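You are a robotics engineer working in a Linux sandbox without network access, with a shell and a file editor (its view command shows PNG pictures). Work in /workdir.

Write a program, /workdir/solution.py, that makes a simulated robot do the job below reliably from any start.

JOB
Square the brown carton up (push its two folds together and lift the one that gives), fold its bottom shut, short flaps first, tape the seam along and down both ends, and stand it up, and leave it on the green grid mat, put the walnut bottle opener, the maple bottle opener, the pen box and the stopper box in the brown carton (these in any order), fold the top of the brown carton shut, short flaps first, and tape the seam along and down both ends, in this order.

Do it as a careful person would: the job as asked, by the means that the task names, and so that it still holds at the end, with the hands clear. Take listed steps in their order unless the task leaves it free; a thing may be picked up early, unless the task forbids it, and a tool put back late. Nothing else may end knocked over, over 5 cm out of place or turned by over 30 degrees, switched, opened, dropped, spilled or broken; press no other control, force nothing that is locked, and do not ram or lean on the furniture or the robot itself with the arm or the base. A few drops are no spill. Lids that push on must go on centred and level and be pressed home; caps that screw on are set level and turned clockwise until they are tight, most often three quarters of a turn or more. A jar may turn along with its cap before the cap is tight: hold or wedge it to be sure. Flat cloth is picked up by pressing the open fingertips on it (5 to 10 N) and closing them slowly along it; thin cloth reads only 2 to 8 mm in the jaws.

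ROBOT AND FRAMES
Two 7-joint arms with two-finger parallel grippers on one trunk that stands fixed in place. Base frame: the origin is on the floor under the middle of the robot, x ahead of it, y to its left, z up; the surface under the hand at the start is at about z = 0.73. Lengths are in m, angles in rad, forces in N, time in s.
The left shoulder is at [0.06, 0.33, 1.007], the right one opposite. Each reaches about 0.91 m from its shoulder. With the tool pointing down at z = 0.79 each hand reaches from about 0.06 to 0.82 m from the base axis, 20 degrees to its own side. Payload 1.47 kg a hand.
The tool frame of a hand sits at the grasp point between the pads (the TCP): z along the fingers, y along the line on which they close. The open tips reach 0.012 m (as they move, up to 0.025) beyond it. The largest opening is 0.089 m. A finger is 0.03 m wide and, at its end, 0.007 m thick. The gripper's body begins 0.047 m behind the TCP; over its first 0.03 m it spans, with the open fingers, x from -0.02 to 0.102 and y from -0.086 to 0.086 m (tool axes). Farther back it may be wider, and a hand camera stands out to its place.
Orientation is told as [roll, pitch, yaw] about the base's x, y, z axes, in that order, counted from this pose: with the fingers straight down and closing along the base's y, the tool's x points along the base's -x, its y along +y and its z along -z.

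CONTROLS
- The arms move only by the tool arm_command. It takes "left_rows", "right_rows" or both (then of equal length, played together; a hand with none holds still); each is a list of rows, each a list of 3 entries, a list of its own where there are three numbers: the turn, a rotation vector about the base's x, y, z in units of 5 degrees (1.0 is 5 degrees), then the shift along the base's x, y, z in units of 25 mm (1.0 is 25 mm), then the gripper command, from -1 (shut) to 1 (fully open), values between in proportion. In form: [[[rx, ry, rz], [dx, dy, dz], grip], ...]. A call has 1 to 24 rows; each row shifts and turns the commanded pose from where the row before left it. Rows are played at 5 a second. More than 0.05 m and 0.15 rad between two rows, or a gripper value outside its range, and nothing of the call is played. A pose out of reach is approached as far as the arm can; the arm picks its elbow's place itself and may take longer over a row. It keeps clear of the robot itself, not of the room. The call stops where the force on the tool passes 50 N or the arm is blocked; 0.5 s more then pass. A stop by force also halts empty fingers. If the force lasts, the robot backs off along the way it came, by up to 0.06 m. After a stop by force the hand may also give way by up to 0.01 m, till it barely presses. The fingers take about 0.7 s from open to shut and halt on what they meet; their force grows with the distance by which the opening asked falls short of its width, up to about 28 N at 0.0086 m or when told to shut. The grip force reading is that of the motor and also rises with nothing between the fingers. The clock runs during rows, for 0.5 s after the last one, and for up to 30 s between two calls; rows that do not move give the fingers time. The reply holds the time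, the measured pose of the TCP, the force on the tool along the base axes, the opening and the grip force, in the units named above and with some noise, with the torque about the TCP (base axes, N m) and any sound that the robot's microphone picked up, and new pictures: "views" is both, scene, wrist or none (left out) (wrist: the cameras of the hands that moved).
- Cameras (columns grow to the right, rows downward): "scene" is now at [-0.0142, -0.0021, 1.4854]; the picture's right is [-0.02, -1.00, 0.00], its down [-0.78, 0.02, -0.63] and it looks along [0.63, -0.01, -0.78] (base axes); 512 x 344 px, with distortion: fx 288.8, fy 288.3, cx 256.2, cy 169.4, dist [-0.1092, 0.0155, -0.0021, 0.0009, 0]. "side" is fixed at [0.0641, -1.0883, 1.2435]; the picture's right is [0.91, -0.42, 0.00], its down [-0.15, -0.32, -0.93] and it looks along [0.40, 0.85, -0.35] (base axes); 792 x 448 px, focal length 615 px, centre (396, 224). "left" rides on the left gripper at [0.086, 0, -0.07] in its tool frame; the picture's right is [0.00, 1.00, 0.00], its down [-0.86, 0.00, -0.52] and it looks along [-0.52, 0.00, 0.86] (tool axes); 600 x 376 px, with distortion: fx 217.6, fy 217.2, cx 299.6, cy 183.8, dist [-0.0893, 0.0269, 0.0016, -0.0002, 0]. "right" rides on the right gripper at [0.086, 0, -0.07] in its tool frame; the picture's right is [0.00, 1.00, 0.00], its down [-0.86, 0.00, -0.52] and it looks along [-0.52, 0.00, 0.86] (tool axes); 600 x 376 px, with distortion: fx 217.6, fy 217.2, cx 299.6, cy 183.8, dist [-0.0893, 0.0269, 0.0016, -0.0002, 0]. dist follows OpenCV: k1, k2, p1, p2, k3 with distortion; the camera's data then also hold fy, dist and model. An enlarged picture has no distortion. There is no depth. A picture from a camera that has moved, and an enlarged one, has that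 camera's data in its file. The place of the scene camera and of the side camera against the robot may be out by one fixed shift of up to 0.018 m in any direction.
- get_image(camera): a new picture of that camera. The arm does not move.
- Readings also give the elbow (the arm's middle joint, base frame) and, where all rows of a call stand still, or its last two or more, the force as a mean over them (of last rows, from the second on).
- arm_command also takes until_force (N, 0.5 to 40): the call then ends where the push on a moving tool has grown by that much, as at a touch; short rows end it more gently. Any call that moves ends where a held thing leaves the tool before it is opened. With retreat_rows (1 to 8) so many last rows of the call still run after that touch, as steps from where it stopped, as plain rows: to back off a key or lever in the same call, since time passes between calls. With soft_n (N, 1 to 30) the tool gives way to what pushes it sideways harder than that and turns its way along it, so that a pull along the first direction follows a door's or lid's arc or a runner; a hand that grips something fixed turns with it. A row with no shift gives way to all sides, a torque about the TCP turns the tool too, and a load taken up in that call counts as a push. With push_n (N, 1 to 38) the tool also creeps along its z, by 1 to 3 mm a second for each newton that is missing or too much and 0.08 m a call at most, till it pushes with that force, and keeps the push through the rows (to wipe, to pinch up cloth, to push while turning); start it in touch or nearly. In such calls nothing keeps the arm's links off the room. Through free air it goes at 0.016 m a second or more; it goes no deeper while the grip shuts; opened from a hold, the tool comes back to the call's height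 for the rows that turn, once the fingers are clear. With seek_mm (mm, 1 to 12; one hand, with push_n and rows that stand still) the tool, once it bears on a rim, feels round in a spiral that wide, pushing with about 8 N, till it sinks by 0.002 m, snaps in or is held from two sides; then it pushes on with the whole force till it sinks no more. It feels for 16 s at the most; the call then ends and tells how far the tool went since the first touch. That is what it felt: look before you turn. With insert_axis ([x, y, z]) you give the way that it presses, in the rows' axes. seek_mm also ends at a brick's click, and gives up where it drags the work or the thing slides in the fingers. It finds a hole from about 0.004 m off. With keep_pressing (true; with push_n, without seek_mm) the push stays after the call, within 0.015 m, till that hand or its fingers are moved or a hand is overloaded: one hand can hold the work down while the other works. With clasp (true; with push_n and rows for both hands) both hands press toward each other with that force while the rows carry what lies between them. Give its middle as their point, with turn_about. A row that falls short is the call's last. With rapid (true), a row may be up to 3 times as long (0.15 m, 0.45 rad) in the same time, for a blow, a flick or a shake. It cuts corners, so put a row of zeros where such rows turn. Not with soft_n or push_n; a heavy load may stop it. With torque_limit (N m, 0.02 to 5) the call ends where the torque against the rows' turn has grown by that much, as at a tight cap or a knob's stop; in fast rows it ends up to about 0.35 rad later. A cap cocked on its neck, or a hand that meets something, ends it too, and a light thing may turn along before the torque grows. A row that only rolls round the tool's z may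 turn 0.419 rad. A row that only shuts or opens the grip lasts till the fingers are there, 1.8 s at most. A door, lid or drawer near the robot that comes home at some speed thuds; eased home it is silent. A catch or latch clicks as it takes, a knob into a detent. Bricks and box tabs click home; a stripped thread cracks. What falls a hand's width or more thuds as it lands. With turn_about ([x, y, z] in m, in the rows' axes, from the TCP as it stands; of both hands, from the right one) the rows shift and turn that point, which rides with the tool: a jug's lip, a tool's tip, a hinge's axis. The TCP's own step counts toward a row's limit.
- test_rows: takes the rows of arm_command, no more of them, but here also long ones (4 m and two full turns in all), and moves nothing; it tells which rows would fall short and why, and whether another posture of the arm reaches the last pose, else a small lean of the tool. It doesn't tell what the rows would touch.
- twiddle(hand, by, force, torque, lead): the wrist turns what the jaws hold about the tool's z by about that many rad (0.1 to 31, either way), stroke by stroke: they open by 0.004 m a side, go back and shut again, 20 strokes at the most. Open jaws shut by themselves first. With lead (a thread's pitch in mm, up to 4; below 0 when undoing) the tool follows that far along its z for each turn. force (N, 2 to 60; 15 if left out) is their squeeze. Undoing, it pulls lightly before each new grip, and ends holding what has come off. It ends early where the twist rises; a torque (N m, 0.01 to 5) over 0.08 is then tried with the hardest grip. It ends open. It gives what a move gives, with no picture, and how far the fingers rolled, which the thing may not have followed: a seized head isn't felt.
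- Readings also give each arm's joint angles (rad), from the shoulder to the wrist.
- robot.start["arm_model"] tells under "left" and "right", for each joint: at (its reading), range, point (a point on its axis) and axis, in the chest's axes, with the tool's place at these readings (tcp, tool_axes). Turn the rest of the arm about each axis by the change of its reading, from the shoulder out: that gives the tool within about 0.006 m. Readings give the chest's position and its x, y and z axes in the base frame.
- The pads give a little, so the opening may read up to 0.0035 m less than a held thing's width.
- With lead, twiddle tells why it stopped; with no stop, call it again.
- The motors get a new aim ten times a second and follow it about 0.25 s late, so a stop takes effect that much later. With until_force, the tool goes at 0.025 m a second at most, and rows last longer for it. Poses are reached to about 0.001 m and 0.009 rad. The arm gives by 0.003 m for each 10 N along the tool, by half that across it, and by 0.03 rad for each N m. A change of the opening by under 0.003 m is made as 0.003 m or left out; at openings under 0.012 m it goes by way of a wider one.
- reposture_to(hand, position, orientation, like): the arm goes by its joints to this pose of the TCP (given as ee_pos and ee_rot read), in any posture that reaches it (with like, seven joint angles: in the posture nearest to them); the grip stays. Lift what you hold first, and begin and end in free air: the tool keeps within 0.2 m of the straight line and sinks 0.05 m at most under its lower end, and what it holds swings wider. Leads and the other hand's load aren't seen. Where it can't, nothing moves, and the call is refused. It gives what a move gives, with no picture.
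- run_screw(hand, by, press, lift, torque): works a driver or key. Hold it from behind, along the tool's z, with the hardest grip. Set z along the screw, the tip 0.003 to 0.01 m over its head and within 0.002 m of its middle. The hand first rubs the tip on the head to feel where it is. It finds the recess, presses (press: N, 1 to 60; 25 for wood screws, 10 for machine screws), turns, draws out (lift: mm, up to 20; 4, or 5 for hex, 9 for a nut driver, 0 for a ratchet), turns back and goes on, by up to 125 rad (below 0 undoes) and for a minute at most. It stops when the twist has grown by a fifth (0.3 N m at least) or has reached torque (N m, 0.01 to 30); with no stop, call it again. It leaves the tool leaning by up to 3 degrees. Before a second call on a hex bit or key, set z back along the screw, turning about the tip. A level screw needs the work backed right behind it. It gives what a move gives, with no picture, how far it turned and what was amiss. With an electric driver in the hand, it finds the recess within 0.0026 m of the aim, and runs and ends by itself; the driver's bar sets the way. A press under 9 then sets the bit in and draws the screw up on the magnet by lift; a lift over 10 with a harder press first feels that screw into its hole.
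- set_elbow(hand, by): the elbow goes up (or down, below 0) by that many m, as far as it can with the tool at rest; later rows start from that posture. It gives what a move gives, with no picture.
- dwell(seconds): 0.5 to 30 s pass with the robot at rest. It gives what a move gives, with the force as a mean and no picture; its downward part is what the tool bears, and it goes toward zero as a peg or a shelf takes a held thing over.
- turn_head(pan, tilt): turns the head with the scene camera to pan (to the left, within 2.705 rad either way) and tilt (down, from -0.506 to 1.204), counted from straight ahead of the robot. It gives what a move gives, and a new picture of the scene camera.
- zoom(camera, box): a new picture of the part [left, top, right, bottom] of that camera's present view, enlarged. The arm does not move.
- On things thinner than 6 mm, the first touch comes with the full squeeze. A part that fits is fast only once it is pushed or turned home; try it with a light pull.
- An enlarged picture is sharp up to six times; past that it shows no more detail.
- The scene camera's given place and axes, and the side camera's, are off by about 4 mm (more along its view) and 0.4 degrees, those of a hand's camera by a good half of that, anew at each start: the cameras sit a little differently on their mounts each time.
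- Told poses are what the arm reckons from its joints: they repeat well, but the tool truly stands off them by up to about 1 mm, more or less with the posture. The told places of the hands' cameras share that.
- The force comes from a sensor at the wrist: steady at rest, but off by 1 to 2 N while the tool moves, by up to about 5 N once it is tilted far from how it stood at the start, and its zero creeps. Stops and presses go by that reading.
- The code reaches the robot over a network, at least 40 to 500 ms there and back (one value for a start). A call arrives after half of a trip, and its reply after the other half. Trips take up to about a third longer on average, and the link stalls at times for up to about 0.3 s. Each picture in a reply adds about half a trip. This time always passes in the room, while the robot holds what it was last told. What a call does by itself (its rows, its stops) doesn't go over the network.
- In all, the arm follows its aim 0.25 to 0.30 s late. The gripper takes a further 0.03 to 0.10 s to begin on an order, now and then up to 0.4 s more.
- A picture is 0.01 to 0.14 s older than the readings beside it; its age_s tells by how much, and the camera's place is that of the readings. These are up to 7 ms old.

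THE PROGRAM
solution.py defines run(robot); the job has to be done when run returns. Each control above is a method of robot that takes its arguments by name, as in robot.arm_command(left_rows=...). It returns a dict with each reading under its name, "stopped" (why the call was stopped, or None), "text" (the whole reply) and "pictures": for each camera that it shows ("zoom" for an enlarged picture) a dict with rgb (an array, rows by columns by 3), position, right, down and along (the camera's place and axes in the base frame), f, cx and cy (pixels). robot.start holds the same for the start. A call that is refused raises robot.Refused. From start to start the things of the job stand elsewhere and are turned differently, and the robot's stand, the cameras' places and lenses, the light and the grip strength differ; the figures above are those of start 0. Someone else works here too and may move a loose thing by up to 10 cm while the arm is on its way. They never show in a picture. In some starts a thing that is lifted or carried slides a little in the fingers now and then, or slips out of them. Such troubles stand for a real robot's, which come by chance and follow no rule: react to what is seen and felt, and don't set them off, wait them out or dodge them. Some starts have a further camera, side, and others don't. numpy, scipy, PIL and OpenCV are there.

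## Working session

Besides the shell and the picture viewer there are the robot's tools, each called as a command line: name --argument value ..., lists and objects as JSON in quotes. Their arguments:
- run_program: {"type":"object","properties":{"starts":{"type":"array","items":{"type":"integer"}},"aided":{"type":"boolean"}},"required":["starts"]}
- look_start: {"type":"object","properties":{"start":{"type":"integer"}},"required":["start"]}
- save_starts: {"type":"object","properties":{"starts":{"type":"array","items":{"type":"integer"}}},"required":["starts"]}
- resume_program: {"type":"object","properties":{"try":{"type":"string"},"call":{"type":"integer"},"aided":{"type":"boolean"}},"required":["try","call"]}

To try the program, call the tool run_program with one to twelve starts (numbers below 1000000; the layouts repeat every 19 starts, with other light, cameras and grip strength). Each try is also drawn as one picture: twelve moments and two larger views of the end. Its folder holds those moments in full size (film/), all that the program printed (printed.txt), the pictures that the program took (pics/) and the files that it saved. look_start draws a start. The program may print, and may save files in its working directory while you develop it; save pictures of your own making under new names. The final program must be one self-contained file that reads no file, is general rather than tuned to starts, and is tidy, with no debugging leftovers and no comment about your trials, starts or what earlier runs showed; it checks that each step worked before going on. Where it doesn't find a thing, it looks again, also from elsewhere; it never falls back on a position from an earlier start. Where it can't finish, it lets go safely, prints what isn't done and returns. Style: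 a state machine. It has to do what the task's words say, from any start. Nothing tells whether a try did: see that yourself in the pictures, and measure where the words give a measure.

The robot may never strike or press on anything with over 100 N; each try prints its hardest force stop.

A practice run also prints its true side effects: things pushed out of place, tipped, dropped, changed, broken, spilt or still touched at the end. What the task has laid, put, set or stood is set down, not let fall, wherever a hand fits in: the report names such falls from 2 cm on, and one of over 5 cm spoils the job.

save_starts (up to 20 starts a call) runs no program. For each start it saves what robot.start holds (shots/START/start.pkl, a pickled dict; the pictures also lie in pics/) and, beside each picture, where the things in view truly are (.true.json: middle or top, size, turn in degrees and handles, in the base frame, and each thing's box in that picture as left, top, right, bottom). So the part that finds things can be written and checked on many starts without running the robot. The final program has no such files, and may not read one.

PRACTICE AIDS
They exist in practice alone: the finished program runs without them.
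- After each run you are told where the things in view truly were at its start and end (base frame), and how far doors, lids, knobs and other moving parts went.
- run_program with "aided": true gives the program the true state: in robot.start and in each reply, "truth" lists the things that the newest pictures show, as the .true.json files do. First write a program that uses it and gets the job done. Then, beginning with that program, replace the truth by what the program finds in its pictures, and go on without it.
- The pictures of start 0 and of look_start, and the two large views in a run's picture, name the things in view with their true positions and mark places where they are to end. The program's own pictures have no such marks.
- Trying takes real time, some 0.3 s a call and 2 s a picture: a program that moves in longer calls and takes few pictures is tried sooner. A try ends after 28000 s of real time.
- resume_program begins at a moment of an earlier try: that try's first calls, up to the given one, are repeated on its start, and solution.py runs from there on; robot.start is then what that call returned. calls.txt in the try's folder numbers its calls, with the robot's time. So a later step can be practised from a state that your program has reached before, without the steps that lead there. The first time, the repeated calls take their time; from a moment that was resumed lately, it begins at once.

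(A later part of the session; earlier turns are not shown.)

```bash
cd /workdir && grep -n -A22 '^== fetch' runs/094_start208/log.txt | cut -c1-260 | head -26; echo; grep -n -B14 -A12 '^!! lift_gun' runs/094_start200/log.txt | cut -c1-240
```

```text
266:== fetch
267-245 fetch:1789 t541 L[0.573 0.219 0.967] F[-0.6 -0.3 -0.6] w42 q[-0.2 0.1 0.3 2.0 0.2 1.0 -1.3] e[0.14 0.33 1.29] 
268-246 fetch:1790 t543 L[0.62 0.183 0.8] F[-0.8 -0.5 -0.3] w42 
269-247 set_down:1774 t544 L[0.619 0.183 0.8] F[-0.8 -0.5 -0.5] w42 
270-248 set_down:1775 t547 L[0.62 0.182 0.771] F[-0.8 -0.4 0.2] w42  stopped in row 12 (left hand): the force on the tool changed by as much as was asked; the 
271-249 set_down:1774 t548 L[0.619 0.182 0.771] F[-0.6 -0.5 0.3] w42 
272-250 set_down:1775 t549 L[0.619 0.183 0.771] F[-0.9 -0.2 0.7] w42  stopped in row 3 (left hand): the force on the tool changed by as much as was asked; the c
273-251 set_down:1780 t550 L[0.619 0.183 0.771] F[-0.7 -0.4 0.2] w51  [pen at [619, 179, 743] y-163 t0]
274-252 fetch:1792 t553 L[0.573 0.218 0.967] F[-1.2 -0.5 0.1] w51 
275-== pick
276-253 pick:1738 t554 L[0.566 0.237 0.962] F[-1.0 -0.9 -0.1] w51 q[-0.3 0.1 0.3 2.1 0.5 0.9 -1.5] e[0.13 0.33 1.3] 
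277-254 pick:1739 t555 L[0.603 0.235 0.869] F[-0.9 -0.5 0.0] w62 
278-   see pen box left 1 q100/100 n76 [0] err [ 0.2 -2.3] 0.3 sh90
279-256 pick:1747 t557 L[0.609 0.21 0.816] F[-0.7 -0.5 0.1] w62  [pen at [604, 130, 743] y-163 t0]
280-257 pick:1748 t560 L[0.615 0.194 0.781] F[-0.5 -1.0 1.4] w62  [pen at [603, 122, 743] y-163 t0] stopped in row 10 (left hand): the force on the tool changed by as much as was asked; the 
281-!! pick: a hand met something on its way
282-== review_goods
283-== review_carton
284-259 back_off:969 t562 L[0.614 0.195 0.78] F[-0.6 -0.5 -0.2] w82 R[0.36 -0.56 1.12] F[0.0 -0.1 0.3] w80 
285-260 back_off:973 t565 L[0.609 0.212 1.04] F[-1.0 -0.4 -0.3] w82 
286-261 back_off:975 t567 L[0.36 0.52 1.12] F[-0.6 -0.6 0.5] w82 q[-0.4 -0.4 -0.1 2.0 -0.0 1.5 -0.5] e[-0.0 0.31 1.3] 
287-262 back_off:975 t568 R[0.36 -0.56 1.12] F[0.0 0.0 0.1] w80 q[0.0 -0.4 -0.5 1.9 -0.2 1.6 -0.5] e[-0.01 -0.36 1.29] 
288-   see standing carton scene 1 q97/75/73/53 n244 [90, -2, -2, -1, 1] err [ 0.6 -1.2] 0.4 sh90

92-86 take_gun:1438 t200 l12N R[0.401 -0.394 1.05] F[-0.2 0.4 -0.3] w30 bb90 fb90 lb90 lw89 rb90 c[0.455, -0.116, 0.854] y-76.0 t90
93-87 take_gun:1439 t204 l12N R[0.453 -0.393 0.922] F[-0.3 0.4 -0.4] w30 !J7=2.87 q[-0.3 -0.2 0.1 2.4 0.0 1.0 2.9] e[0.06 -0.32 1.3] 
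94-88 find_gun_below:1425 t206 l12N R[0.493 -0.39 0.909] F[0.0 0.1 -0.2] w89 !J7=2.91 
95-   see tape gun right 1 q81/42/39/41/52 n84 [0] err [-0.8  1.7] 0.3 sh90
96-90 take_gun:1448 t210 l12N R[0.453 -0.394 0.822] F[0.0 0.4 0.1] w50 !J7=2.89 
97-91 take_gun:1449 t213 l12N R[0.453 -0.394 0.762] F[-0.1 0.5 -0.2] w50 !J7=2.92 
98-92 take_gun:1451 t215 l12N R[0.452 -0.394 0.762] F[-0.6 0.4 -0.2] w22 !J7=2.92 
99-   hold [-60.7 -17.3   1.5   0.6   0.4] true [-60.5  17.1   3.6] -0.1
100-== lift_gun
101-94 lift_gun:1507 t219 l12N R[0.454 -0.423 0.798] F[-0.2 0.3 -4.3] w22  [tape in [-60, 17, 3]]
102-95 lift_gun:1511 t224 l12N R[0.593 -0.495 0.951] F[-0.3 0.2 -4.5] w22 
103-96 lift_gun:1511 t226 l12N R[0.64 -0.519 0.974] F[-0.1 0.1 -4.3] w22 
104-97 lift_gun:1513 t228 l11N R[0.639 -0.578 0.955] F[-0.3 0.4 -3.8] w22 q[-0.2 0.4 -0.2 2.3 0.1 -0.7 1.3] e[0.21 -0.37 1.26] bb90 fb90 lb90 lw89 rb90 c[0.456, -0.116, 0.854] y-76.0 t90 [tape in [-60, 17, 37]]
105-   hold None true [-59.9  17.4  36.9] -35.1
106:!! lift_gun: the tape gun is not in the fingers as it should be
107-== review_gun
108-== put_gun
109-101 put_gun:1606 t231 l11N R[0.552 -0.57 0.98] F[-0.1 0.1 -4.2] w22 q[-0.4 -0.0 -0.1 2.2 0.3 0.5 1.8] e[0.1 -0.35 1.3] 
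110-102 put_gun:1606 t233 l12N R[0.455 -0.423 0.959] F[-0.7 0.1 -4.3] w22 q[-0.6 0.1 0.1 2.0 0.5 1.5 2.3] e[0.13 -0.37 1.29] 
111-103 put_gun:1607 t236 l12N R[0.456 -0.423 0.809] F[-0.4 1.2 1.5] w22  [tape in [-66, 18, 14]]
112-104 put_gun:1608 t240 l12N R[0.454 -0.394 0.769] F[0.1 -0.6 -1.4] w22 !J7=2.89  [tape in [-67, 17, 1]]
113-105 put_gun:1610 t241 l11N R[0.453 -0.393 0.761] F[-0.4 0.1 -0.3] w22 !J7=2.88 
114-106 put_gun:1611 t242 l12N R[0.454 -0.394 0.76] F[-0.2 0.3 0.0] w50 !J7=2.88  [tape at [517, -371, 759] y5 t0]
115-107 put_gun:1612 t244 l12N R[0.453 -0.394 0.832] F[-0.2 0.3 -0.2] w50 !J7=2.88 
116-108 find_gun_below:1425 t246 l12N R[0.493 -0.39 0.909] F[-0.2 0.3 -0.1] w89 !J7=2.90 
117-   see tape gun right 1 q82/43/35/40/49 n86 [0] err [-0.9  1.4] 0.7 sh90
118-== take_gun
```

View /workdir/runs/094_start211/film.png

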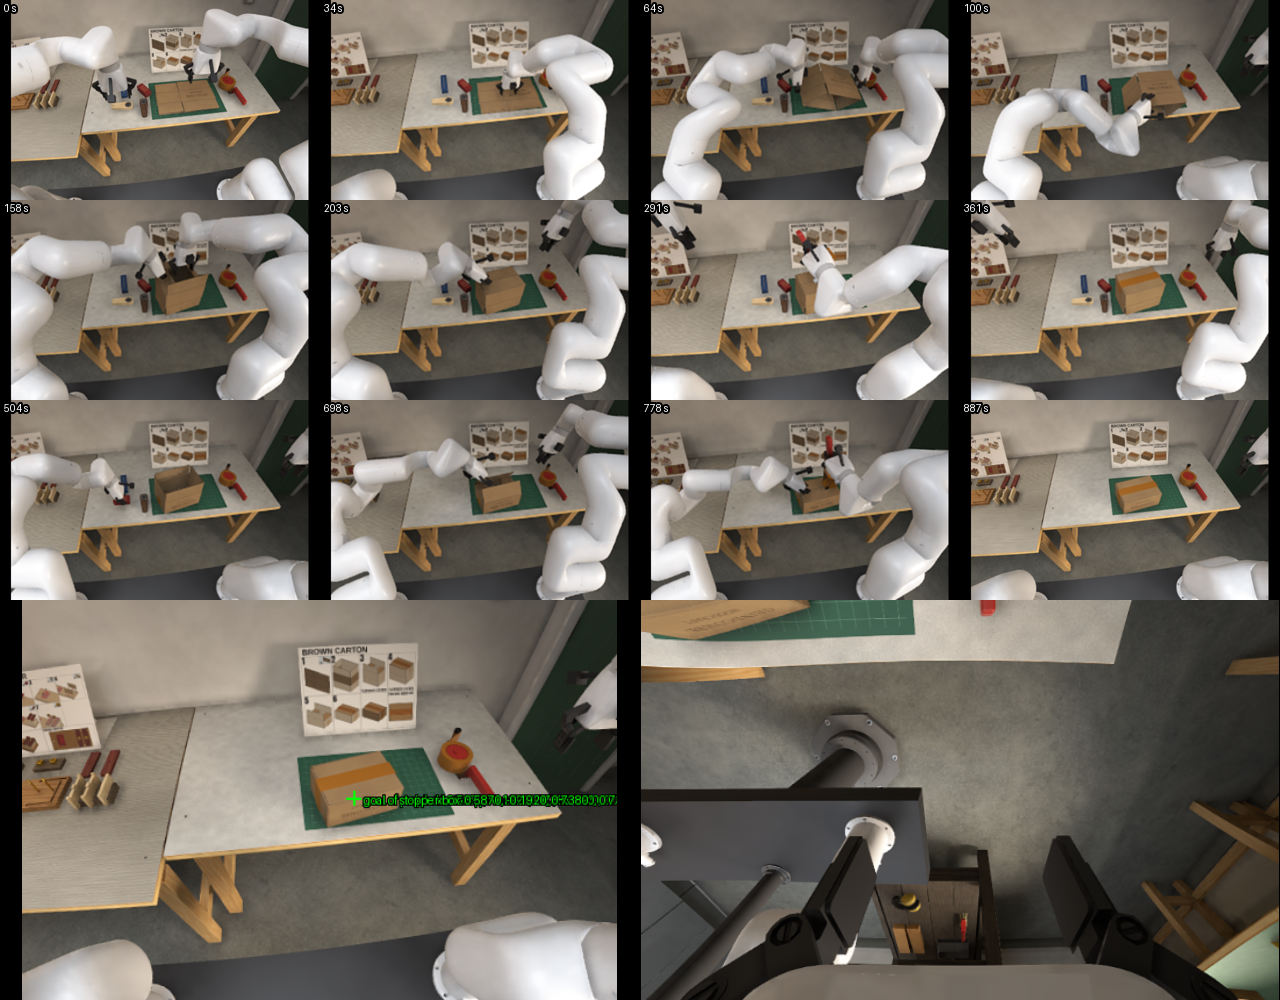

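run_program --starts '[212,213,214,215,216,217,218,219,220,221,222,223]' --aided true

```text
start 212: the program ran to its end; ended at 818 s after 357 calls; force stops 0; side effects: none; picture: runs/095_start212/film.png
truly, at the start (base frame, m): brown carton middle [0.53, -0.025, 0.732], turned -68.0 degrees; green grid mat top [0.538, -0.11, 0.73], turned -90.0 degrees; walnut bottle opener middle [0.499, 0.157, 0.741], turned -81.0 degrees; brown carton inside top [0.491, -0.041, 0.808], turned -68.0 degrees; maple bottle opener middle [0.472, 0.258, 0.741], turned -93.0 degrees; pen box middle [0.603, 0.205, 0.743], turned -180.0 degrees; stopper box middle [0.685, 0.183, 0.749], turned -121.0 degrees; brown carton front bottom flap middle [0.45, -0.057, 0.732], turned to 0.0 degrees (shut 90.0, open 0.0); brown carton left bottom flap middle [0.441, -0.023, 0.738], turned to 0.0 degrees (shut 90.0, open 0.0); brown carton back bottom flap middle [0.506, -0.196, 0.741], turned to 0.0 degrees (shut 90.0, open 0.0); brown carton left wall middle [0.517, 0.007, 0.738], turned to 2.0 degrees (shut 90.0, open 0.0); brown carton back wall middle [0.586, -0.164, 0.741], turned to 178.0 degrees (shut 90.0, open 0.0); brown carton right bottom flap middle [0.522, -0.228, 0.734], turned to -0.0 degrees (shut 90.0, open 0.0); brown carton right wall middle [0.599, -0.197, 0.734], turned to 2.0 degrees (shut 90.0, open 0.0); brown carton left top flap middle [0.594, 0.038, 0.738], turned to 0.0 degrees (shut 90.0, open 0.0); brown carton front top flap middle [0.61, 0.007, 0.732], turned to 0.0 degrees (shut 90.0, open 0.0)
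truly, at the end (base frame, m): brown carton middle [0.616, -0.135, 0.78], turned -79.0 degrees; green grid mat top [0.538, -0.11, 0.73], turned -90.0 degrees; walnut bottle opener middle [0.537, -0.192, 0.77], turned -161.0 degrees; brown carton inside top [0.54, -0.15, 0.738], turned -79.0 degrees; maple bottle opener middle [0.538, -0.192, 0.748], turned -162.0 degrees; pen box middle [0.532, -0.176, 0.794], turned -162.0 degrees; stopper box middle [0.559, -0.094, 0.756], turned 107.0 degrees
truly, parts that move: brown carton front bottom flap turns from 90 (shut) to 0 (open) degrees: 0 at the start, 0 to 90.3 on the way, 90 at the end; brown carton left bottom flap turns from 90 (shut) to 0 (open) degrees: 0 at the start, -0.2 to 91 on the way, 89.7 at the end; brown carton back bottom flap turns from 90 (shut) to 0 (open) degrees: 0 at the start, -13.8 to 90.3 on the way, 90 at the end; brown carton left wall turns from 90 (shut) to 0 (open) degrees: 2 at the start, 2 to 134.6 on the way, 89.7 at the end; brown carton back wall turns from 90 (shut) to 0 (open) degrees: 178 at the start, 45.4 to 178 on the way, 90.3 at the end; brown carton right bottom flap turns from 90 (shut) to 0 (open) degrees: -0 at the start, -0.7 to 91.2 on the way, 89.7 at the end; brown carton right wall turns from 90 (shut) to 0 (open) degrees: 2 at the start, 2 to 134.6 on the way, 89.7 at the end; brown carton left top flap turns from 90 (shut) to 0 (open) degrees: 0 at the start, -1.3 to 90.9 on the way, 89.9 at the end
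0:survey 11:find_things 16:make_room 26:make_room 27:square 46:upend 55:overfold 63:short_flaps 72:long_flaps 80:shut 85:take_gun 93:lift_gun 98:first_end 117:seam 123:last_end 128:down_end 134:leave_seam 139:put_gun 149:check_tape 157:turn_over 173:seek_good 180:pick 187:stow 199:pick 206:stow 219:pick 226:stow 240:pick 247:stow 260:short_flaps 269:long_flaps 277:shut 282:take_gun 290:lift_gun 295:first_end 313:seam 322:last_end 326:down_end 331:leave_seam 337:put_gun 347:check_tape 355:finish !! The job is done.
real 943

start 213: the program ran to its end; ended at 822 s after 351 calls; force stops 0; side effects: none; picture: runs/095_start213/film.png
truly, at the start (base frame, m): brown carton middle [0.538, 0.015, 0.732], turned -90.0 degrees; green grid mat top [0.538, -0.06, 0.73], turned -90.0 degrees; walnut bottle opener middle [0.473, 0.205, 0.741], turned -90.0 degrees; brown carton inside top [0.496, 0.015, 0.808], turned -90.0 degrees; maple bottle opener middle [0.433, 0.366, 0.741], turned -88.0 degrees; pen box middle [0.603, 0.255, 0.743], turned -180.0 degrees; stopper box middle [0.693, 0.27, 0.749], turned -122.0 degrees; brown carton back bottom flap middle [0.452, -0.135, 0.741], turned to 0.0 degrees (shut 90.0, open 0.0); brown carton back wall middle [0.538, -0.135, 0.741], turned to 178.0 degrees (shut 90.0, open 0.0); brown carton front bottom flap middle [0.452, 0.015, 0.732], turned to 0.0 degrees (shut 90.0, open 0.0); brown carton left bottom flap middle [0.456, 0.05, 0.738], turned to 0.0 degrees (shut 90.0, open 0.0); brown carton left wall middle [0.538, 0.05, 0.738], turned to 2.0 degrees (shut 90.0, open 0.0); brown carton back top flap middle [0.624, -0.135, 0.741], turned to 0.0 degrees (shut 90.0, open 0.0); brown carton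 front top flap middle [0.624, 0.015, 0.732], turned to 0.0 degrees (shut 90.0, open 0.0); brown carton left top flap middle [0.62, 0.05, 0.738], turned to 0.0 degrees (shut 90.0, open 0.0); red tape gun middle [0.562, -0.373, 0.759], turned 5.0 degrees
truly, at the end (base frame, m): brown carton middle [0.619, -0.082, 0.78], turned -77.0 degrees; green grid mat top [0.538, -0.06, 0.73], turned -90.0 degrees; walnut bottle opener middle [0.543, -0.14, 0.77], turned -160.0 degrees; brown carton inside top [0.544, -0.099, 0.738], turned -77.0 degrees; maple bottle opener middle [0.542, -0.142, 0.748], turned -159.0 degrees; pen box middle [0.537, -0.126, 0.794], turned -160.0 degrees; stopper box middle [0.567, -0.042, 0.756], turned 110.0 degrees
truly, parts that move: brown carton back bottom flap turns from 90 (shut) to 0 (open) degrees: 0 at the start, -13.7 to 90.3 on the way, 90 at the end; brown carton back wall turns from 90 (shut) to 0 (open) degrees: 178 at the start, 45.9 to 178 on the way, 90.2 at the end; brown carton front bottom flap turns from 90 (shut) to 0 (open) degrees: 0 at the start, 0 to 90.3 on the way, 90 at the end; brown carton left bottom flap turns from 90 (shut) to 0 (open) degrees: 0 at the start, -0.1 to 91.3 on the way, 89.7 at the end; brown carton left wall turns from 90 (shut) to 0 (open) degrees: 2 at the start, 2 to 134.1 on the way, 89.8 at the end; brown carton back top flap turns from 90 (shut) to 0 (open) degrees: 0 at the start, -2.2 to 90.3 on the way, 90.2 at the end; brown carton front top flap turns from 90 (shut) to 0 (open) degrees: 0 at the start, -1.7 to 90.3 on the way, 90.2 at the end; brown carton left top flap turns from 90 (shut) to 0 (open) degrees: 0 at the start, -1.2 to 90.7 on the way, 89.9 at the end
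0:survey 12:find_things 17:make_room 18:square 37:upend 47:overfold 56:short_flaps 65:long_flaps 73:shut 78:take_gun 86:lift_gun 91:first_end 111:seam 118:last_end 123:down_end 128:leave_seam 133:put_gun 143:check_tape 151:turn_over 167:seek_good 174:pick 181:stow 193:pick 200:stow 213:pick 220:stow 234:pick 241:stow 254:short_flaps 263:long_flaps 271:shut 275:take_gun 283:lift_gun 288:first_end 308:seam 316:last_end 321:down_end 326:leave_seam 331:put_gun 341:check_tape 349:finish !! The job is done.
real 941

start 214: the program ran to its end; ended at 912 s after 371 calls; force stops 0; side effects: none; picture: runs/095_start214/film.png
truly, at the start (base frame, m): brown carton middle [0.538, -0.135, 0.732], turned -90.0 degrees; green grid mat top [0.538, -0.21, 0.73], turned -90.0 degrees; walnut bottle opener middle [0.45, 0.056, 0.741], turned 98.0 degrees; brown carton inside top [0.496, -0.135, 0.808], turned -90.0 degrees; maple bottle opener middle [0.453, 0.193, 0.741], turned -171.0 degrees; pen box middle [0.637, 0.089, 0.743], turned -74.0 degrees; stopper box middle [0.71, 0.175, 0.749], turned 7.0 degrees; brown carton back wall middle [0.538, -0.285, 0.741], turned to 178.0 degrees (shut 90.0, open 0.0); brown carton back top flap middle [0.624, -0.285, 0.741], turned to 0.0 degrees (shut 90.0, open 0.0); brown carton right top flap middle [0.62, -0.32, 0.734], turned to -0.0 degrees (shut 90.0, open 0.0); brown carton right wall middle [0.538, -0.32, 0.734], turned to 2.0 degrees (shut 90.0, open 0.0); brown carton back bottom flap middle [0.452, -0.285, 0.741], turned to 0.0 degrees (shut 90.0, open 0.0); brown carton front top flap middle [0.624, -0.135, 0.732], turned to 0.0 degrees (shut 90.0, open 0.0); brown carton left top flap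 middle [0.62, -0.1, 0.738], turned to 0.0 degrees (shut 90.0, open 0.0); brown carton left wall middle [0.538, -0.1, 0.738], turned to 2.0 degrees (shut 90.0, open 0.0); brown carton right bottom flap middle [0.456, -0.32, 0.734], turned to -0.0 degrees (shut 90.0, open 0.0)
truly, at the end (base frame, m): brown carton middle [0.612, -0.132, 0.78], turned -77.0 degrees; green grid mat top [0.538, -0.21, 0.73], turned -90.0 degrees; walnut bottle opener middle [0.535, -0.193, 0.77], turned 17.0 degrees; brown carton inside top [0.538, -0.15, 0.738], turned -77.0 degrees; maple bottle opener middle [0.536, -0.193, 0.748], turned -159.0 degrees; pen box middle [0.53, -0.179, 0.794], turned -160.0 degrees; stopper box middle [0.558, -0.094, 0.756], turned -70.0 degrees; red tape gun middle [0.563, -0.524, 0.759], turned 5.0 degrees; catcher bottom middle [0.588, 0.627, 0.762], turned -90.0 degrees
truly, parts that move: brown carton back wall turns from 90 (shut) to 0 (open) degrees: 178 at the start, 45 to 178 on the way, 90.1 at the end; brown carton back top flap turns from 90 (shut) to 0 (open) degrees: 0 at the start, -2.1 to 90.3 on the way, 90.2 at the end; brown carton right top flap turns from 90 (shut) to 0 (open) degrees: -0 at the start, -0 to 91.2 on the way, 89.9 at the end; brown carton right wall turns from 90 (shut) to 0 (open) degrees: 2 at the start, 2 to 135 on the way, 89.9 at the end; brown carton back bottom flap turns from 90 (shut) to 0 (open) degrees: 0 at the start, -13.3 to 90.3 on the way, 90 at the end; brown carton front top flap turns from 90 (shut) to 0 (open) degrees: 0 at the start, -1.4 to 90.3 on the way, 90.2 at the end; brown carton left top flap turns from 90 (shut) to 0 (open) degrees: 0 at the start, -1.4 to 91.2 on the way, 89.9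 at the end; brown carton left wall turns from 90 (shut) to 0 (open) degrees: 2 at the start, 2 to 135 on the way, 89.9 at the end
0:survey 13:find_things 18:make_room 19:square 38:upend 48:overfold 56:short_flaps 65:long_flaps 73:shut 78:take_gun 86:lift_gun 91:first_end 112:seam 118:last_end 123:down_end 130:leave_seam 135:put_gun 145:check_tape 153:turn_over 169:seek_good 176:pick 183:stow 195:pick 202:stow 215:pick 222:stow 234:pick !! pick: a hand met something on its way
240:review_goods 240:review_carton 245:seek_good 252:pick 259:stow 272:short_flaps 281:long_flaps 289:shut 294:take_gun 302:lift_gun 307:first_end 327:seam 336:last_end 341:down_end 346:leave_seam 351:put_gun 361:check_tape 369:finish !! The job is done.
real 1017

start 215: the program ran to its end; ended at 883 s after 402 calls; force stops 0; side effects: none; picture: runs/095_start215/film.png
truly, at the start (base frame, m): brown carton middle [0.548, -0.13, 0.732], turned -67.0 degrees; green grid mat top [0.538, -0.21, 0.73], turned -90.0 degrees; walnut bottle opener middle [0.474, 0.089, 0.741], turned -154.0 degrees; brown carton inside top [0.509, -0.147, 0.808], turned -67.0 degrees; maple bottle opener middle [0.463, 0.24, 0.741], turned 170.0 degrees; pen box middle [0.575, 0.112, 0.743], turned -167.0 degrees; stopper box middle [0.829, 0.031, 0.749], turned -12.0 degrees; brown carton left bottom flap middle [0.458, -0.13, 0.738], turned to 0.0 degrees (shut 90.0, open 0.0); brown carton front bottom flap middle [0.468, -0.164, 0.732], turned to 0.0 degrees (shut 90.0, open 0.0); brown carton back bottom flap middle [0.526, -0.302, 0.741], turned to 0.0 degrees (shut 90.0, open 0.0); brown carton left wall middle [0.534, -0.098, 0.738], turned to 2.0 degrees (shut 90.0,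 open 0.0); brown carton right bottom flap middle [0.544, -0.333, 0.734], turned to -0.0 degrees (shut 90.0, open 0.0); brown carton back wall middle [0.606, -0.268, 0.741], turned to 178.0 degrees (shut 90.0, open 0.0); brown carton left top flap middle [0.61, -0.066, 0.738], turned to 0.0 degrees (shut 90.0, open 0.0); brown carton right wall middle [0.62, -0.301, 0.734], turned to 2.0 degrees (shut 90.0, open 0.0); brown carton front top flap middle [0.628, -0.097, 0.732], turned to 0.0 degrees (shut 90.0, open 0.0)
truly, at the end (base frame, m): brown carton middle [0.623, -0.131, 0.78], turned -76.0 degrees; green grid mat top [0.538, -0.21, 0.73], turned -90.0 degrees; walnut bottle opener middle [0.547, -0.192, 0.77], turned -160.0 degrees; brown carton inside top [0.548, -0.149, 0.738], turned -76.0 degrees; maple bottle opener middle [0.548, -0.192, 0.748], turned -156.0 degrees; pen box middle [0.542, -0.176, 0.794], turned -159.0 degrees; stopper box middle [0.567, -0.094, 0.756], turned -68.0 degrees; red tape gun middle [0.541, -0.48, 0.759], turned -4.0 degrees; catcher bottom middle [0.588, 0.627, 0.762], turned -90.0 degrees; notched catcher side middle [0.588, 0.675, 0.766], turned -90.0 degrees
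truly, parts that move: brown carton left bottom flap turns from 90 (shut) to 0 (open) degrees: 0 at the start, 0 to 91.6 on the way, 89.7 at the end; brown carton front bottom flap turns from 90 (shut) to 0 (open) degrees: 0 at the start, 0 to 90.3 on the way, 90 at the end; brown carton back bottom flap turns from 90 (shut) to 0 (open) degrees: 0 at the start, -11.7 to 90.3 on the way, 90 at the end; brown carton left wall turns from 90 (shut) to 0 (open) degrees: 2 at the start, 2 to 135 on the way, 90 at the end; brown carton right bottom flap turns from 90 (shut) to 0 (open) degrees: -0 at the start, -0 to 91.2 on the way, 89.7 at the end; brown carton back wall turns from 90 (shut) to 0 (open) degrees: 178 at the start, 45 to 178 on the way, 90 at the end; brown carton left top flap turns from 90 (shut) to 0 (open) degrees: 0 at the start, -1.4 to 91.7 on the way, 89.8 at the end; brown carton right wall turns from 90 (shut) to 0 (open) degrees: 2 at the start, 2 to 135 on the way, 90 at the end
0:survey 11:find_things 16:make_room 17:square 36:upend 45:overfold 53:short_flaps 62:long_flaps 70:shut 75:take_gun 83:lift_gun !! lift_gun: the tape gun slipped out of the right hand
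86:review_gun 90:take_gun 99:put_gun 108:take_gun 116:lift_gun 121:first_end 147:seam 153:last_end 158:down_end 165:leave_seam 170:put_gun 180:check_tape 188:turn_over 204:seek_good 211:pick 218:stow 230:pick 237:fetch 244:pick 251:stow 264:pick 271:stow 283:pick 290:stow 303:short_flaps 312:long_flaps 320:shut 325:take_gun 333:lift_gun 338:first_end 358:seam 367:last_end 371:down_end 377:leave_seam 382:put_gun 392:check_tape 400:finish !! The job is done.
real 996

start 216: the program ran to its end; ended at 817 s after 373 calls; force stops 0; side effects: none; picture: runs/095_start216/film.png
truly, at the start (base frame, m): brown carton middle [0.656, -0.108, 0.732], turned -74.0 degrees; green grid mat top [0.638, -0.11, 0.73], turned -90.0 degrees; walnut bottle opener middle [0.553, 0.14, 0.741], turned -100.0 degrees; brown carton inside top [0.616, -0.119, 0.808], turned -74.0 degrees; maple bottle opener middle [0.493, 0.262, 0.741], turned -4.0 degrees; pen box middle [0.696, 0.325, 0.743], turned -122.0 degrees; stopper box middle [0.732, 0.174, 0.749], turned -133.0 degrees; brown carton left bottom flap middle [0.567, -0.097, 0.738], turned to 0.0 degrees (shut 90.0, open 0.0); brown carton front bottom flap middle [0.573, -0.132, 0.732], turned to 0.0 degrees (shut 90.0, open 0.0); brown carton back bottom flap middle [0.615, -0.276, 0.741], turned to 0.0 degrees (shut 90.0, open 0.0); brown carton left wall middle [0.646, -0.074, 0.738], turned to 2.0 degrees (shut 90.0, open 0.0); brown carton right bottom flap middle [0.629, -0.308, 0.734], turned to -0.0 degrees (shut 90.0, open 0.0); brown carton back wall middle [0.698, -0.251, 0.741], turned to 178.0 degrees (shut 90.0, open 0.0); brown carton left top flap middle [0.726, -0.051, 0.738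], turned to 0.0 degrees (shut 90.0, open 0.0); brown carton front top flap middle [0.739, -0.083, 0.732], turned to 0.0 degrees (shut 90.0, open 0.0); brown carton back top flap middle [0.781, -0.227, 0.741], turned to 0.0 degrees (shut 90.0, open 0.0)
truly, at the end (base frame, m): brown carton middle [0.665, -0.133, 0.78], turned -77.0 degrees; green grid mat top [0.638, -0.11, 0.73], turned -90.0 degrees; walnut bottle opener middle [0.591, -0.193, 0.77], turned -160.0 degrees; brown carton inside top [0.59, -0.149, 0.738], turned -77.0 degrees; maple bottle opener middle [0.59, -0.193, 0.748], turned 20.0 degrees; pen box middle [0.583, -0.179, 0.794], turned -160.0 degrees; stopper box middle [0.608, -0.093, 0.756], turned -70.0 degrees
truly, parts that move: brown carton left bottom flap turns from 90 (shut) to 0 (open) degrees: 0 at the start, -0.2 to 91.1 on the way, 89.7 at the end; brown carton front bottom flap turns from 90 (shut) to 0 (open) degrees: 0 at the start, 0 to 90.3 on the way, 90 at the end; brown carton back bottom flap turns from 90 (shut) to 0 (open) degrees: 0 at the start, -13.5 to 90.3 on the way, 90 at the end; brown carton left wall turns from 90 (shut) to 0 (open) degrees: 2 at the start, 2 to 134.2 on the way, 89.7 at the end; brown carton right bottom flap turns from 90 (shut) to 0 (open) degrees: -0 at the start, -0.3 to 90.8 on the way, 89.7 at the end; brown carton back wall turns from 90 (shut) to 0 (open) degrees: 178 at the start, 45.8 to 178 on the way, 90.3 at the end; brown carton left top flap turns from 90 (shut) to 0 (open) degrees: 0 at the start, -1.3 to 91.2 on the way, 89.9 at the end; brown carton front top flap turns from 90 (shut) to 0 (open) degrees: 0 at the start, -1.6 to 90.3 on the way, 90.2 at the end
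0:survey 11:find_things 16:make_room 27:make_room 28:square 47:upend 57:overfold 66:short_flaps 75:long_flaps 83:shut 88:take_gun 96:lift_gun 103:first_end 123:seam 131:last_end 136:down_end 142:leave_seam 147:put_gun 157:check_tape 165:turn_over 183:seek_good 190:pick 197:stow 209:pick 216:stow 229:pick 236:stow 248:pick 255:stow 268:short_flaps 277:long_flaps 285:shut 290:take_gun 298:lift_gun 305:first_end 327:seam 336:last_end 341:down_end 347:leave_seam 353:put_gun 363:check_tape 371:finish !! The job is done.
real 916

start 217: the program ran to its end; ended at 829 s after 353 calls; force stops 0; side effects: none; picture: runs/095_start217/film.png
truly, at the start (base frame, m): brown carton middle [0.506, -0.077, 0.732], turned -78.0 degrees; green grid mat top [0.588, -0.16, 0.73], turned -90.0 degrees; walnut bottle opener middle [0.638, 0.102, 0.741], turned -171.0 degrees; brown carton inside top [0.465, -0.086, 0.808], turned -78.0 degrees; maple bottle opener middle [0.474, 0.156, 0.741], turned -179.0 degrees; pen box middle [0.723, 0.275, 0.743], turned -102.0 degrees; stopper box middle [0.577, 0.287, 0.749], turned -58.0 degrees; brown carton back wall middle [0.538, -0.223, 0.741], turned to 178.0 degrees (shut 90.0, open 0.0); brown carton back bottom flap middle [0.454, -0.242, 0.741], turned to 0.0 degrees (shut 90.0, open 0.0); brown carton right wall middle [0.546, -0.258, 0.734], turned to 2.0 degrees (shut 90.0, open 0.0); brown carton right bottom flap middle [0.465, -0.276, 0.734], turned to -0.0 degrees (shut 90.0, open 0.0); brown carton back top flap middle [0.623, -0.205, 0.741], turned to 0.0 degrees (shut 90.0, open 0.0); brown carton right top flap middle [0.626, -0.24, 0.734], turned to -0.0 degrees (shut 90.0, open 0.0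); brown carton front bottom flap middle [0.422, -0.096, 0.732], turned to 0.0 degrees (shut 90.0, open 0.0); brown carton left wall middle [0.498, -0.043, 0.738], turned to 2.0 degrees (shut 90.0, open 0.0); brown carton left bottom flap middle [0.418, -0.061, 0.738], turned to 0.0 degrees (shut 90.0, open 0.0)
truly, at the end (base frame, m): brown carton middle [0.616, -0.136, 0.78], turned -78.0 degrees; green grid mat top [0.588, -0.16, 0.73], turned -90.0 degrees; walnut bottle opener middle [0.539, -0.192, 0.77], turned -160.0 degrees; brown carton inside top [0.541, -0.151, 0.738], turned -78.0 degrees; maple bottle opener middle [0.538, -0.194, 0.748], turned -159.0 degrees; pen box middle [0.533, -0.176, 0.794], turned -160.0 degrees; stopper box middle [0.562, -0.094, 0.756], turned -71.0 degrees
truly, parts that move: brown carton back wall turns from 90 (shut) to 0 (open) degrees: 178 at the start, 45.8 to 178 on the way, 90.2 at the end; brown carton back bottom flap turns from 90 (shut) to 0 (open) degrees: 0 at the start, -13.6 to 90.3 on the way, 90 at the end; brown carton right wall turns from 90 (shut) to 0 (open) degrees: 2 at the start, 2 to 134.2 on the way, 89.8 at the end; brown carton right bottom flap turns from 90 (shut) to 0 (open) degrees: -0 at the start, -0 to 91.3 on the way, 89.7 at the end; brown carton back top flap turns from 90 (shut) to 0 (open) degrees: 0 at the start, -1.9 to 90.3 on the way, 90.2 at the end; brown carton right top flap turns from 90 (shut) to 0 (open) degrees: -0 at the start, -0 to 90 on the way, 89.9 at the end; brown carton front bottom flap turns from 90 (shut) to 0 (open) degrees: 0 at the start, 0 to 90.3 on the way, 90 at the end; brown carton left wall turns from 90 (shut) to 0 (open) degrees: 2 at the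 start, 2 to 134.2 on the way, 89.8 at the end
0:survey 13:find_things 18:make_room 19:square 38:upend 48:overfold 56:short_flaps 65:long_flaps 73:shut 77:take_gun 85:lift_gun 90:first_end 111:seam 119:last_end 124:down_end 129:leave_seam 134:put_gun 144:check_tape 152:turn_over 168:seek_good 175:pick 182:stow 194:pick 201:stow 214:pick 221:stow 233:pick 240:stow 253:short_flaps 262:long_flaps 270:shut 275:take_gun 283:lift_gun 288:first_end 309:seam 317:last_end 321:down_end 328:leave_seam 333:put_gun 343:check_tape 351:finish !! The job is done.
real 962

start 218: the program ran to its end; ended at 924 s after 429 calls; force stops 0; side effects: none; picture: runs/095_start218/film.png
truly, at the start (base frame, m): brown carton middle [0.545, -0.201, 0.732], turned -94.0 degrees; green grid mat top [0.538, -0.26, 0.73], turned -90.0 degrees; walnut bottle opener middle [0.472, 0.018, 0.741], turned -94.0 degrees; brown carton inside top [0.503, -0.198, 0.808], turned -94.0 degrees; maple bottle opener middle [0.509, 0.13, 0.741], turned -18.0 degrees; pen box middle [0.616, 0.041, 0.743], turned 180.0 degrees; stopper box middle [0.7, 0.08, 0.749], turned -99.0 degrees; brown carton back wall middle [0.534, -0.351, 0.741], turned to 178.0 degrees (shut 90.0, open 0.0); brown carton back top flap middle [0.62, -0.357, 0.741], turned to 0.0 degrees (shut 90.0, open 0.0); brown carton right wall middle [0.531, -0.386, 0.734], turned to 2.0 degrees (shut 90.0, open 0.0); brown carton right top flap middle [0.613, -0.392, 0.734], turned to -0.0 degrees (shut 90.0, open 0.0); brown carton back bottom flap middle [0.448, -0.344, 0.741], turned to 0.0 degrees (shut 90.0, open 0.0); brown carton right bottom flap middle [0.449, -0.379, 0.734], turned to -0.0 degrees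 (shut 90.0, open 0.0); brown carton front top flap middle [0.631, -0.208, 0.732], turned to 0.0 degrees (shut 90.0, open 0.0); brown carton left wall middle [0.548, -0.166, 0.738], turned to 2.0 degrees (shut 90.0, open 0.0); brown carton left top flap middle [0.63, -0.173, 0.738], turned to 0.0 degrees (shut 90.0, open 0.0)
truly, at the end (base frame, m): brown carton middle [0.622, -0.16, 0.78], turned -77.0 degrees; green grid mat top [0.538, -0.26, 0.73], turned -90.0 degrees; walnut bottle opener middle [0.546, -0.211, 0.77], turned -160.0 degrees; brown carton inside top [0.547, -0.176, 0.738], turned -77.0 degrees; maple bottle opener middle [0.545, -0.214, 0.748], turned 20.0 degrees; pen box middle [0.539, -0.196, 0.793], turned -160.0 degrees; stopper box middle [0.562, -0.121, 0.756], turned 110.0 degrees; red tape gun middle [0.558, -0.559, 0.759], turned 0.0 degrees; catcher bottom middle [0.588, 0.577, 0.762], turned -90.0 degrees; notched catcher side middle [0.588, 0.625, 0.766], turned -90.0 degrees; notched catcher side middle [0.588, 0.673, 0.766], turned -90.0 degrees
truly, parts that move: brown carton back wall turns from 90 (shut) to 0 (open) degrees: 178 at the start, 45.8 to 178 on the way, 90.3 at the end; brown carton back top flap turns from 90 (shut) to 0 (open) degrees: 0 at the start, -1.5 to 90.3 on the way, 90.2 at the end; brown carton right wall turns from 90 (shut) to 0 (open) degrees: 2 at the start, 2 to 134.2 on the way, 89.7 at the end; brown carton right top flap turns from 90 (shut) to 0 (open) degrees: -0 at the start, -0 to 91.8 on the way, 89.9 at the end; brown carton back bottom flap turns from 90 (shut) to 0 (open) degrees: 0 at the start, -14.1 to 90.3 on the way, 90 at the end; brown carton right bottom flap turns from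 90 (shut) to 0 (open) degrees: -0 at the start, -0.7 to 91.1 on the way, 89.7 at the end; brown carton front top flap turns from 90 (shut) to 0 (open) degrees: 0 at the start, -1.7 to 90.3 on the way, 90.2 at the end; brown carton left wall turns from 90 (shut) to 0 (open) degrees: 2 at the start, 2 to 134.2 on the way, 89.7 at the end
0:survey 11:find_things 16:make_room 26:make_room 27:square 46:upend 55:overfold 64:short_flaps 73:long_flaps 81:shut 86:take_gun 94:lift_gun 99:first_end 120:seam 126:last_end 131:down_end 137:leave_seam 143:put_gun 153:check_tape 161:turn_over 177:seek_good 184:pick 191:stow 203:pick !! pick: the left hand did not get hold of the stopper box
210:review_goods 210:review_carton 215:seek_good 222:pick !! pick: the stopper box slipped out of the left hand
230:review_goods 230:review_carton 235:seek_good 242:pick 249:stow 262:pick !! pick: the walnut bottle opener slipped out of the left hand
270:review_goods 270:review_carton 275:seek_good 282:pick 289:stow 307:pick 314:stow 327:short_flaps 336:long_flaps 344:shut 349:take_gun 357:lift_gun 362:first_end 383:seam 394:last_end 399:down_end 404:leave_seam 409:put_gun 419:check_tape 427:finish !! The job is done.
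real 1020

start 219: the program ran to its end; ended at 815 s after 352 calls; force stops 0; side effects: none; picture: runs/095_start219/film.png
truly, at the start (base frame, m): brown carton middle [0.488, 0.015, 0.732], turned -90.0 degrees; green grid mat top [0.488, -0.06, 0.73], turned -90.0 degrees; walnut bottle opener middle [0.431, 0.193, 0.741], turned 74.0 degrees; brown carton inside top [0.446, 0.015, 0.808], turned -90.0 degrees; maple bottle opener middle [0.408, 0.33, 0.741], turned 25.0 degrees; pen box middle [0.553, 0.255, 0.743], turned -180.0 degrees; stopper box middle [0.658, 0.238, 0.749], turned -25.0 degrees; brown carton front bottom flap middle [0.402, 0.015, 0.732], turned to 0.0 degrees (shut 90.0, open 0.0); brown carton back bottom flap middle [0.402, -0.135, 0.741], turned to 0.0 degrees (shut 90.0, open 0.0); brown carton left bottom flap middle [0.406, 0.05, 0.738], turned to 0.0 degrees (shut 90.0, open 0.0); brown carton back wall middle [0.488, -0.135, 0.741], turned to 178.0 degrees (shut 90.0, open 0.0); brown carton left wall middle [0.488, 0.05, 0.738], turned to 2.0 degrees (shut 90.0, open 0.0); brown carton right bottom flap middle [0.406, -0.17, 0.734], turned to -0.0 degrees (shut 90.0, open 0.0); brown carton left top flap middle [0.57, 0.05, 0.738], turned to 0.0 degrees (shut 90.0, open 0.0); brown carton front top flap middle [0.574, 0.015, 0.732], turned to 0.0 degrees (shut 90.0, open 0.0); brown carton back top flap middle [0.574, -0.135, 0.741], turned to 0.0 degrees (shut 90.0, open 0.0)
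truly, at the end (base frame, m): brown carton middle [0.583, -0.078, 0.78], turned -74.0 degrees; green grid mat top [0.488, -0.06, 0.73], turned -90.0 degrees; walnut bottle opener middle [0.51, -0.137, 0.77], turned 21.0 degrees; brown carton inside top [0.509, -0.098, 0.738], turned -74.0 degrees; maple bottle opener middle [0.51, -0.141, 0.748], turned 24.0 degrees; pen box middle [0.5, -0.121, 0.793], turned -157.0 degrees; stopper box middle [0.527, -0.04, 0.756], turned -67.0 degrees; red tape gun middle [0.512, -0.373, 0.759], turned 5.0 degrees
truly, parts that move: brown carton front bottom flap turns from 90 (shut) to 0 (open) degrees: 0 at the start, 0 to 90.3 on the way, 90 at the end; brown carton back bottom flap turns from 90 (shut) to 0 (open) degrees: 0 at the start, -13.8 to 90.3 on the way, 90 at the end; brown carton left bottom flap turns from 90 (shut) to 0 (open) degrees: 0 at the start, -0.1 to 91.2 on the way, 89.7 at the end; brown carton back wall turns from 90 (shut) to 0 (open) degrees: 178 at the start, 45.6 to 178 on the way, 90.1 at the end; brown carton left wall turns from 90 (shut) to 0 (open) degrees: 2 at the start, 2 to 134.4 on the way, 89.9 at the end; brown carton right bottom flap turns from 90 (shut) to 0 (open) degrees: -0 at the start, -0.8 to 90.9 on the way, 89.7 at the end; brown carton left top flap turns from 90 (shut) to 0 (open) degrees: 0 at the start, -1.3 to 92.2 on the way, 89.9 at the end; brown carton front top flap turns from 90 (shut) to 0 (open) degrees: 0 at the start, -1.4 to 90.3 on the way, 90.2 at the end
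0:survey 11:find_things 16:make_room 26:make_room 27:square 46:upend 56:overfold 65:short_flaps 74:long_flaps 82:shut 86:take_gun 94:lift_gun 99:first_end 114:seam 121:last_end 125:down_end 130:leave_seam 135:put_gun 145:check_tape 153:turn_over 169:seek_good 176:pick 183:stow 195:pick 202:stow 215:pick 222:stow 236:pick 243:stow 256:short_flaps 265:long_flaps 273:shut 277:take_gun 285:lift_gun 290:first_end 309:seam 318:last_end 322:down_end 327:leave_seam 332:put_gun 342:check_tape 350:finish !! The job is done.
real 955

start 220: the program ran to its end; ended at 868 s after 351 calls; force stops 0; side effects: none; picture: runs/095_start220/film.png
truly, at the start (base frame, m): brown carton middle [0.538, 0.015, 0.732], turned -90.0 degrees; green grid mat top [0.538, -0.06, 0.73], turned -90.0 degrees; walnut bottle opener middle [0.473, 0.205, 0.741], turned -90.0 degrees; brown carton inside top [0.496, 0.015, 0.808], turned -90.0 degrees; maple bottle opener middle [0.619, 0.257, 0.741], turned -126.0 degrees; pen box middle [0.458, 0.369, 0.743], turned -96.0 degrees; stopper box middle [0.756, 0.285, 0.749], turned -48.0 degrees; brown carton back bottom flap middle [0.452, -0.135, 0.741], turned to 0.0 degrees (shut 90.0, open 0.0); brown carton right bottom flap middle [0.456, -0.17, 0.734], turned to -0.0 degrees (shut 90.0, open 0.0); brown carton back wall middle [0.538, -0.135, 0.741], turned to 178.0 degrees (shut 90.0, open 0.0); brown carton front bottom flap middle [0.452, 0.015, 0.732], turned to 0.0 degrees (shut 90.0, open 0.0); brown carton left bottom flap middle [0.456, 0.05, 0.738], turned to 0.0 degrees (shut 90.0, open 0.0); brown carton back top flap middle [0.624, -0.135, 0.741], turned to 0.0 degrees (shut 90.0, open 0.0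); brown carton left wall middle [0.538, 0.05, 0.738], turned to 2.0 degrees (shut 90.0, open 0.0); brown carton front top flap middle [0.624, 0.015, 0.732], turned to 0.0 degrees (shut 90.0, open 0.0); brown carton left top flap middle [0.62, 0.05, 0.738], turned to 0.0 degrees (shut 90.0, open 0.0)
truly, at the end (base frame, m): brown carton middle [0.623, -0.083, 0.78], turned -78.0 degrees; green grid mat top [0.538, -0.06, 0.73], turned -90.0 degrees; walnut bottle opener middle [0.548, -0.141, 0.77], turned -161.0 degrees; brown carton inside top [0.548, -0.099, 0.738], turned -78.0 degrees; maple bottle opener middle [0.546, -0.142, 0.748], turned -159.0 degrees; pen box middle [0.54, -0.125, 0.794], turned -161.0 degrees; stopper box middle [0.571, -0.043, 0.756], turned 109.0 degrees
truly, parts that move: brown carton back bottom flap turns from 90 (shut) to 0 (open) degrees: 0 at the start, -13.1 to 90.3 on the way, 90 at the end; brown carton right bottom flap turns from 90 (shut) to 0 (open) degrees: -0 at the start, -0.8 to 91 on the way, 89.7 at the end; brown carton back wall turns from 90 (shut) to 0 (open) degrees: 178 at the start, 45.6 to 178 on the way, 90.3 at the end; brown carton front bottom flap turns from 90 (shut) to 0 (open) degrees: 0 at the start, 0 to 90.3 on the way, 90 at the end; brown carton left bottom flap turns from 90 (shut) to 0 (open) degrees: 0 at the start, -0.1 to 91.2 on the way, 89.7 at the end; brown carton back top flap turns from 90 (shut) to 0 (open) degrees: 0 at the start, -1.7 to 90.3 on the way, 90.2 at the end; brown carton left wall turns from 90 (shut) to 0 (open) degrees: 2 at the start, 2 to 134.4 on the way, 89.7 at the end; brown carton front top flap turns from 90 (shut) to 0 (open) degrees: 0 at the start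, -1.5 to 90.3 on the way, 90.2 at the end
0:survey 12:find_things 17:make_room 18:square 37:upend 47:overfold 56:short_flaps 65:long_flaps 73:shut 78:take_gun 86:lift_gun 91:first_end 111:seam 119:last_end 124:down_end 129:leave_seam 134:put_gun 144:check_tape 152:turn_over 168:seek_good 175:pick 182:stow 194:pick 201:stow 214:pick 221:stow 233:pick 240:stow 253:short_flaps 262:long_flaps 270:shut 274:take_gun 282:lift_gun 287:first_end 308:seam 316:last_end 320:down_end 326:leave_seam 331:put_gun 341:check_tape 349:finish !! The job is done.
real 975

start 221: the program ran to its end; ended at 944 s after 408 calls; force stops 0; side effects: none; picture: runs/095_start221/film.png
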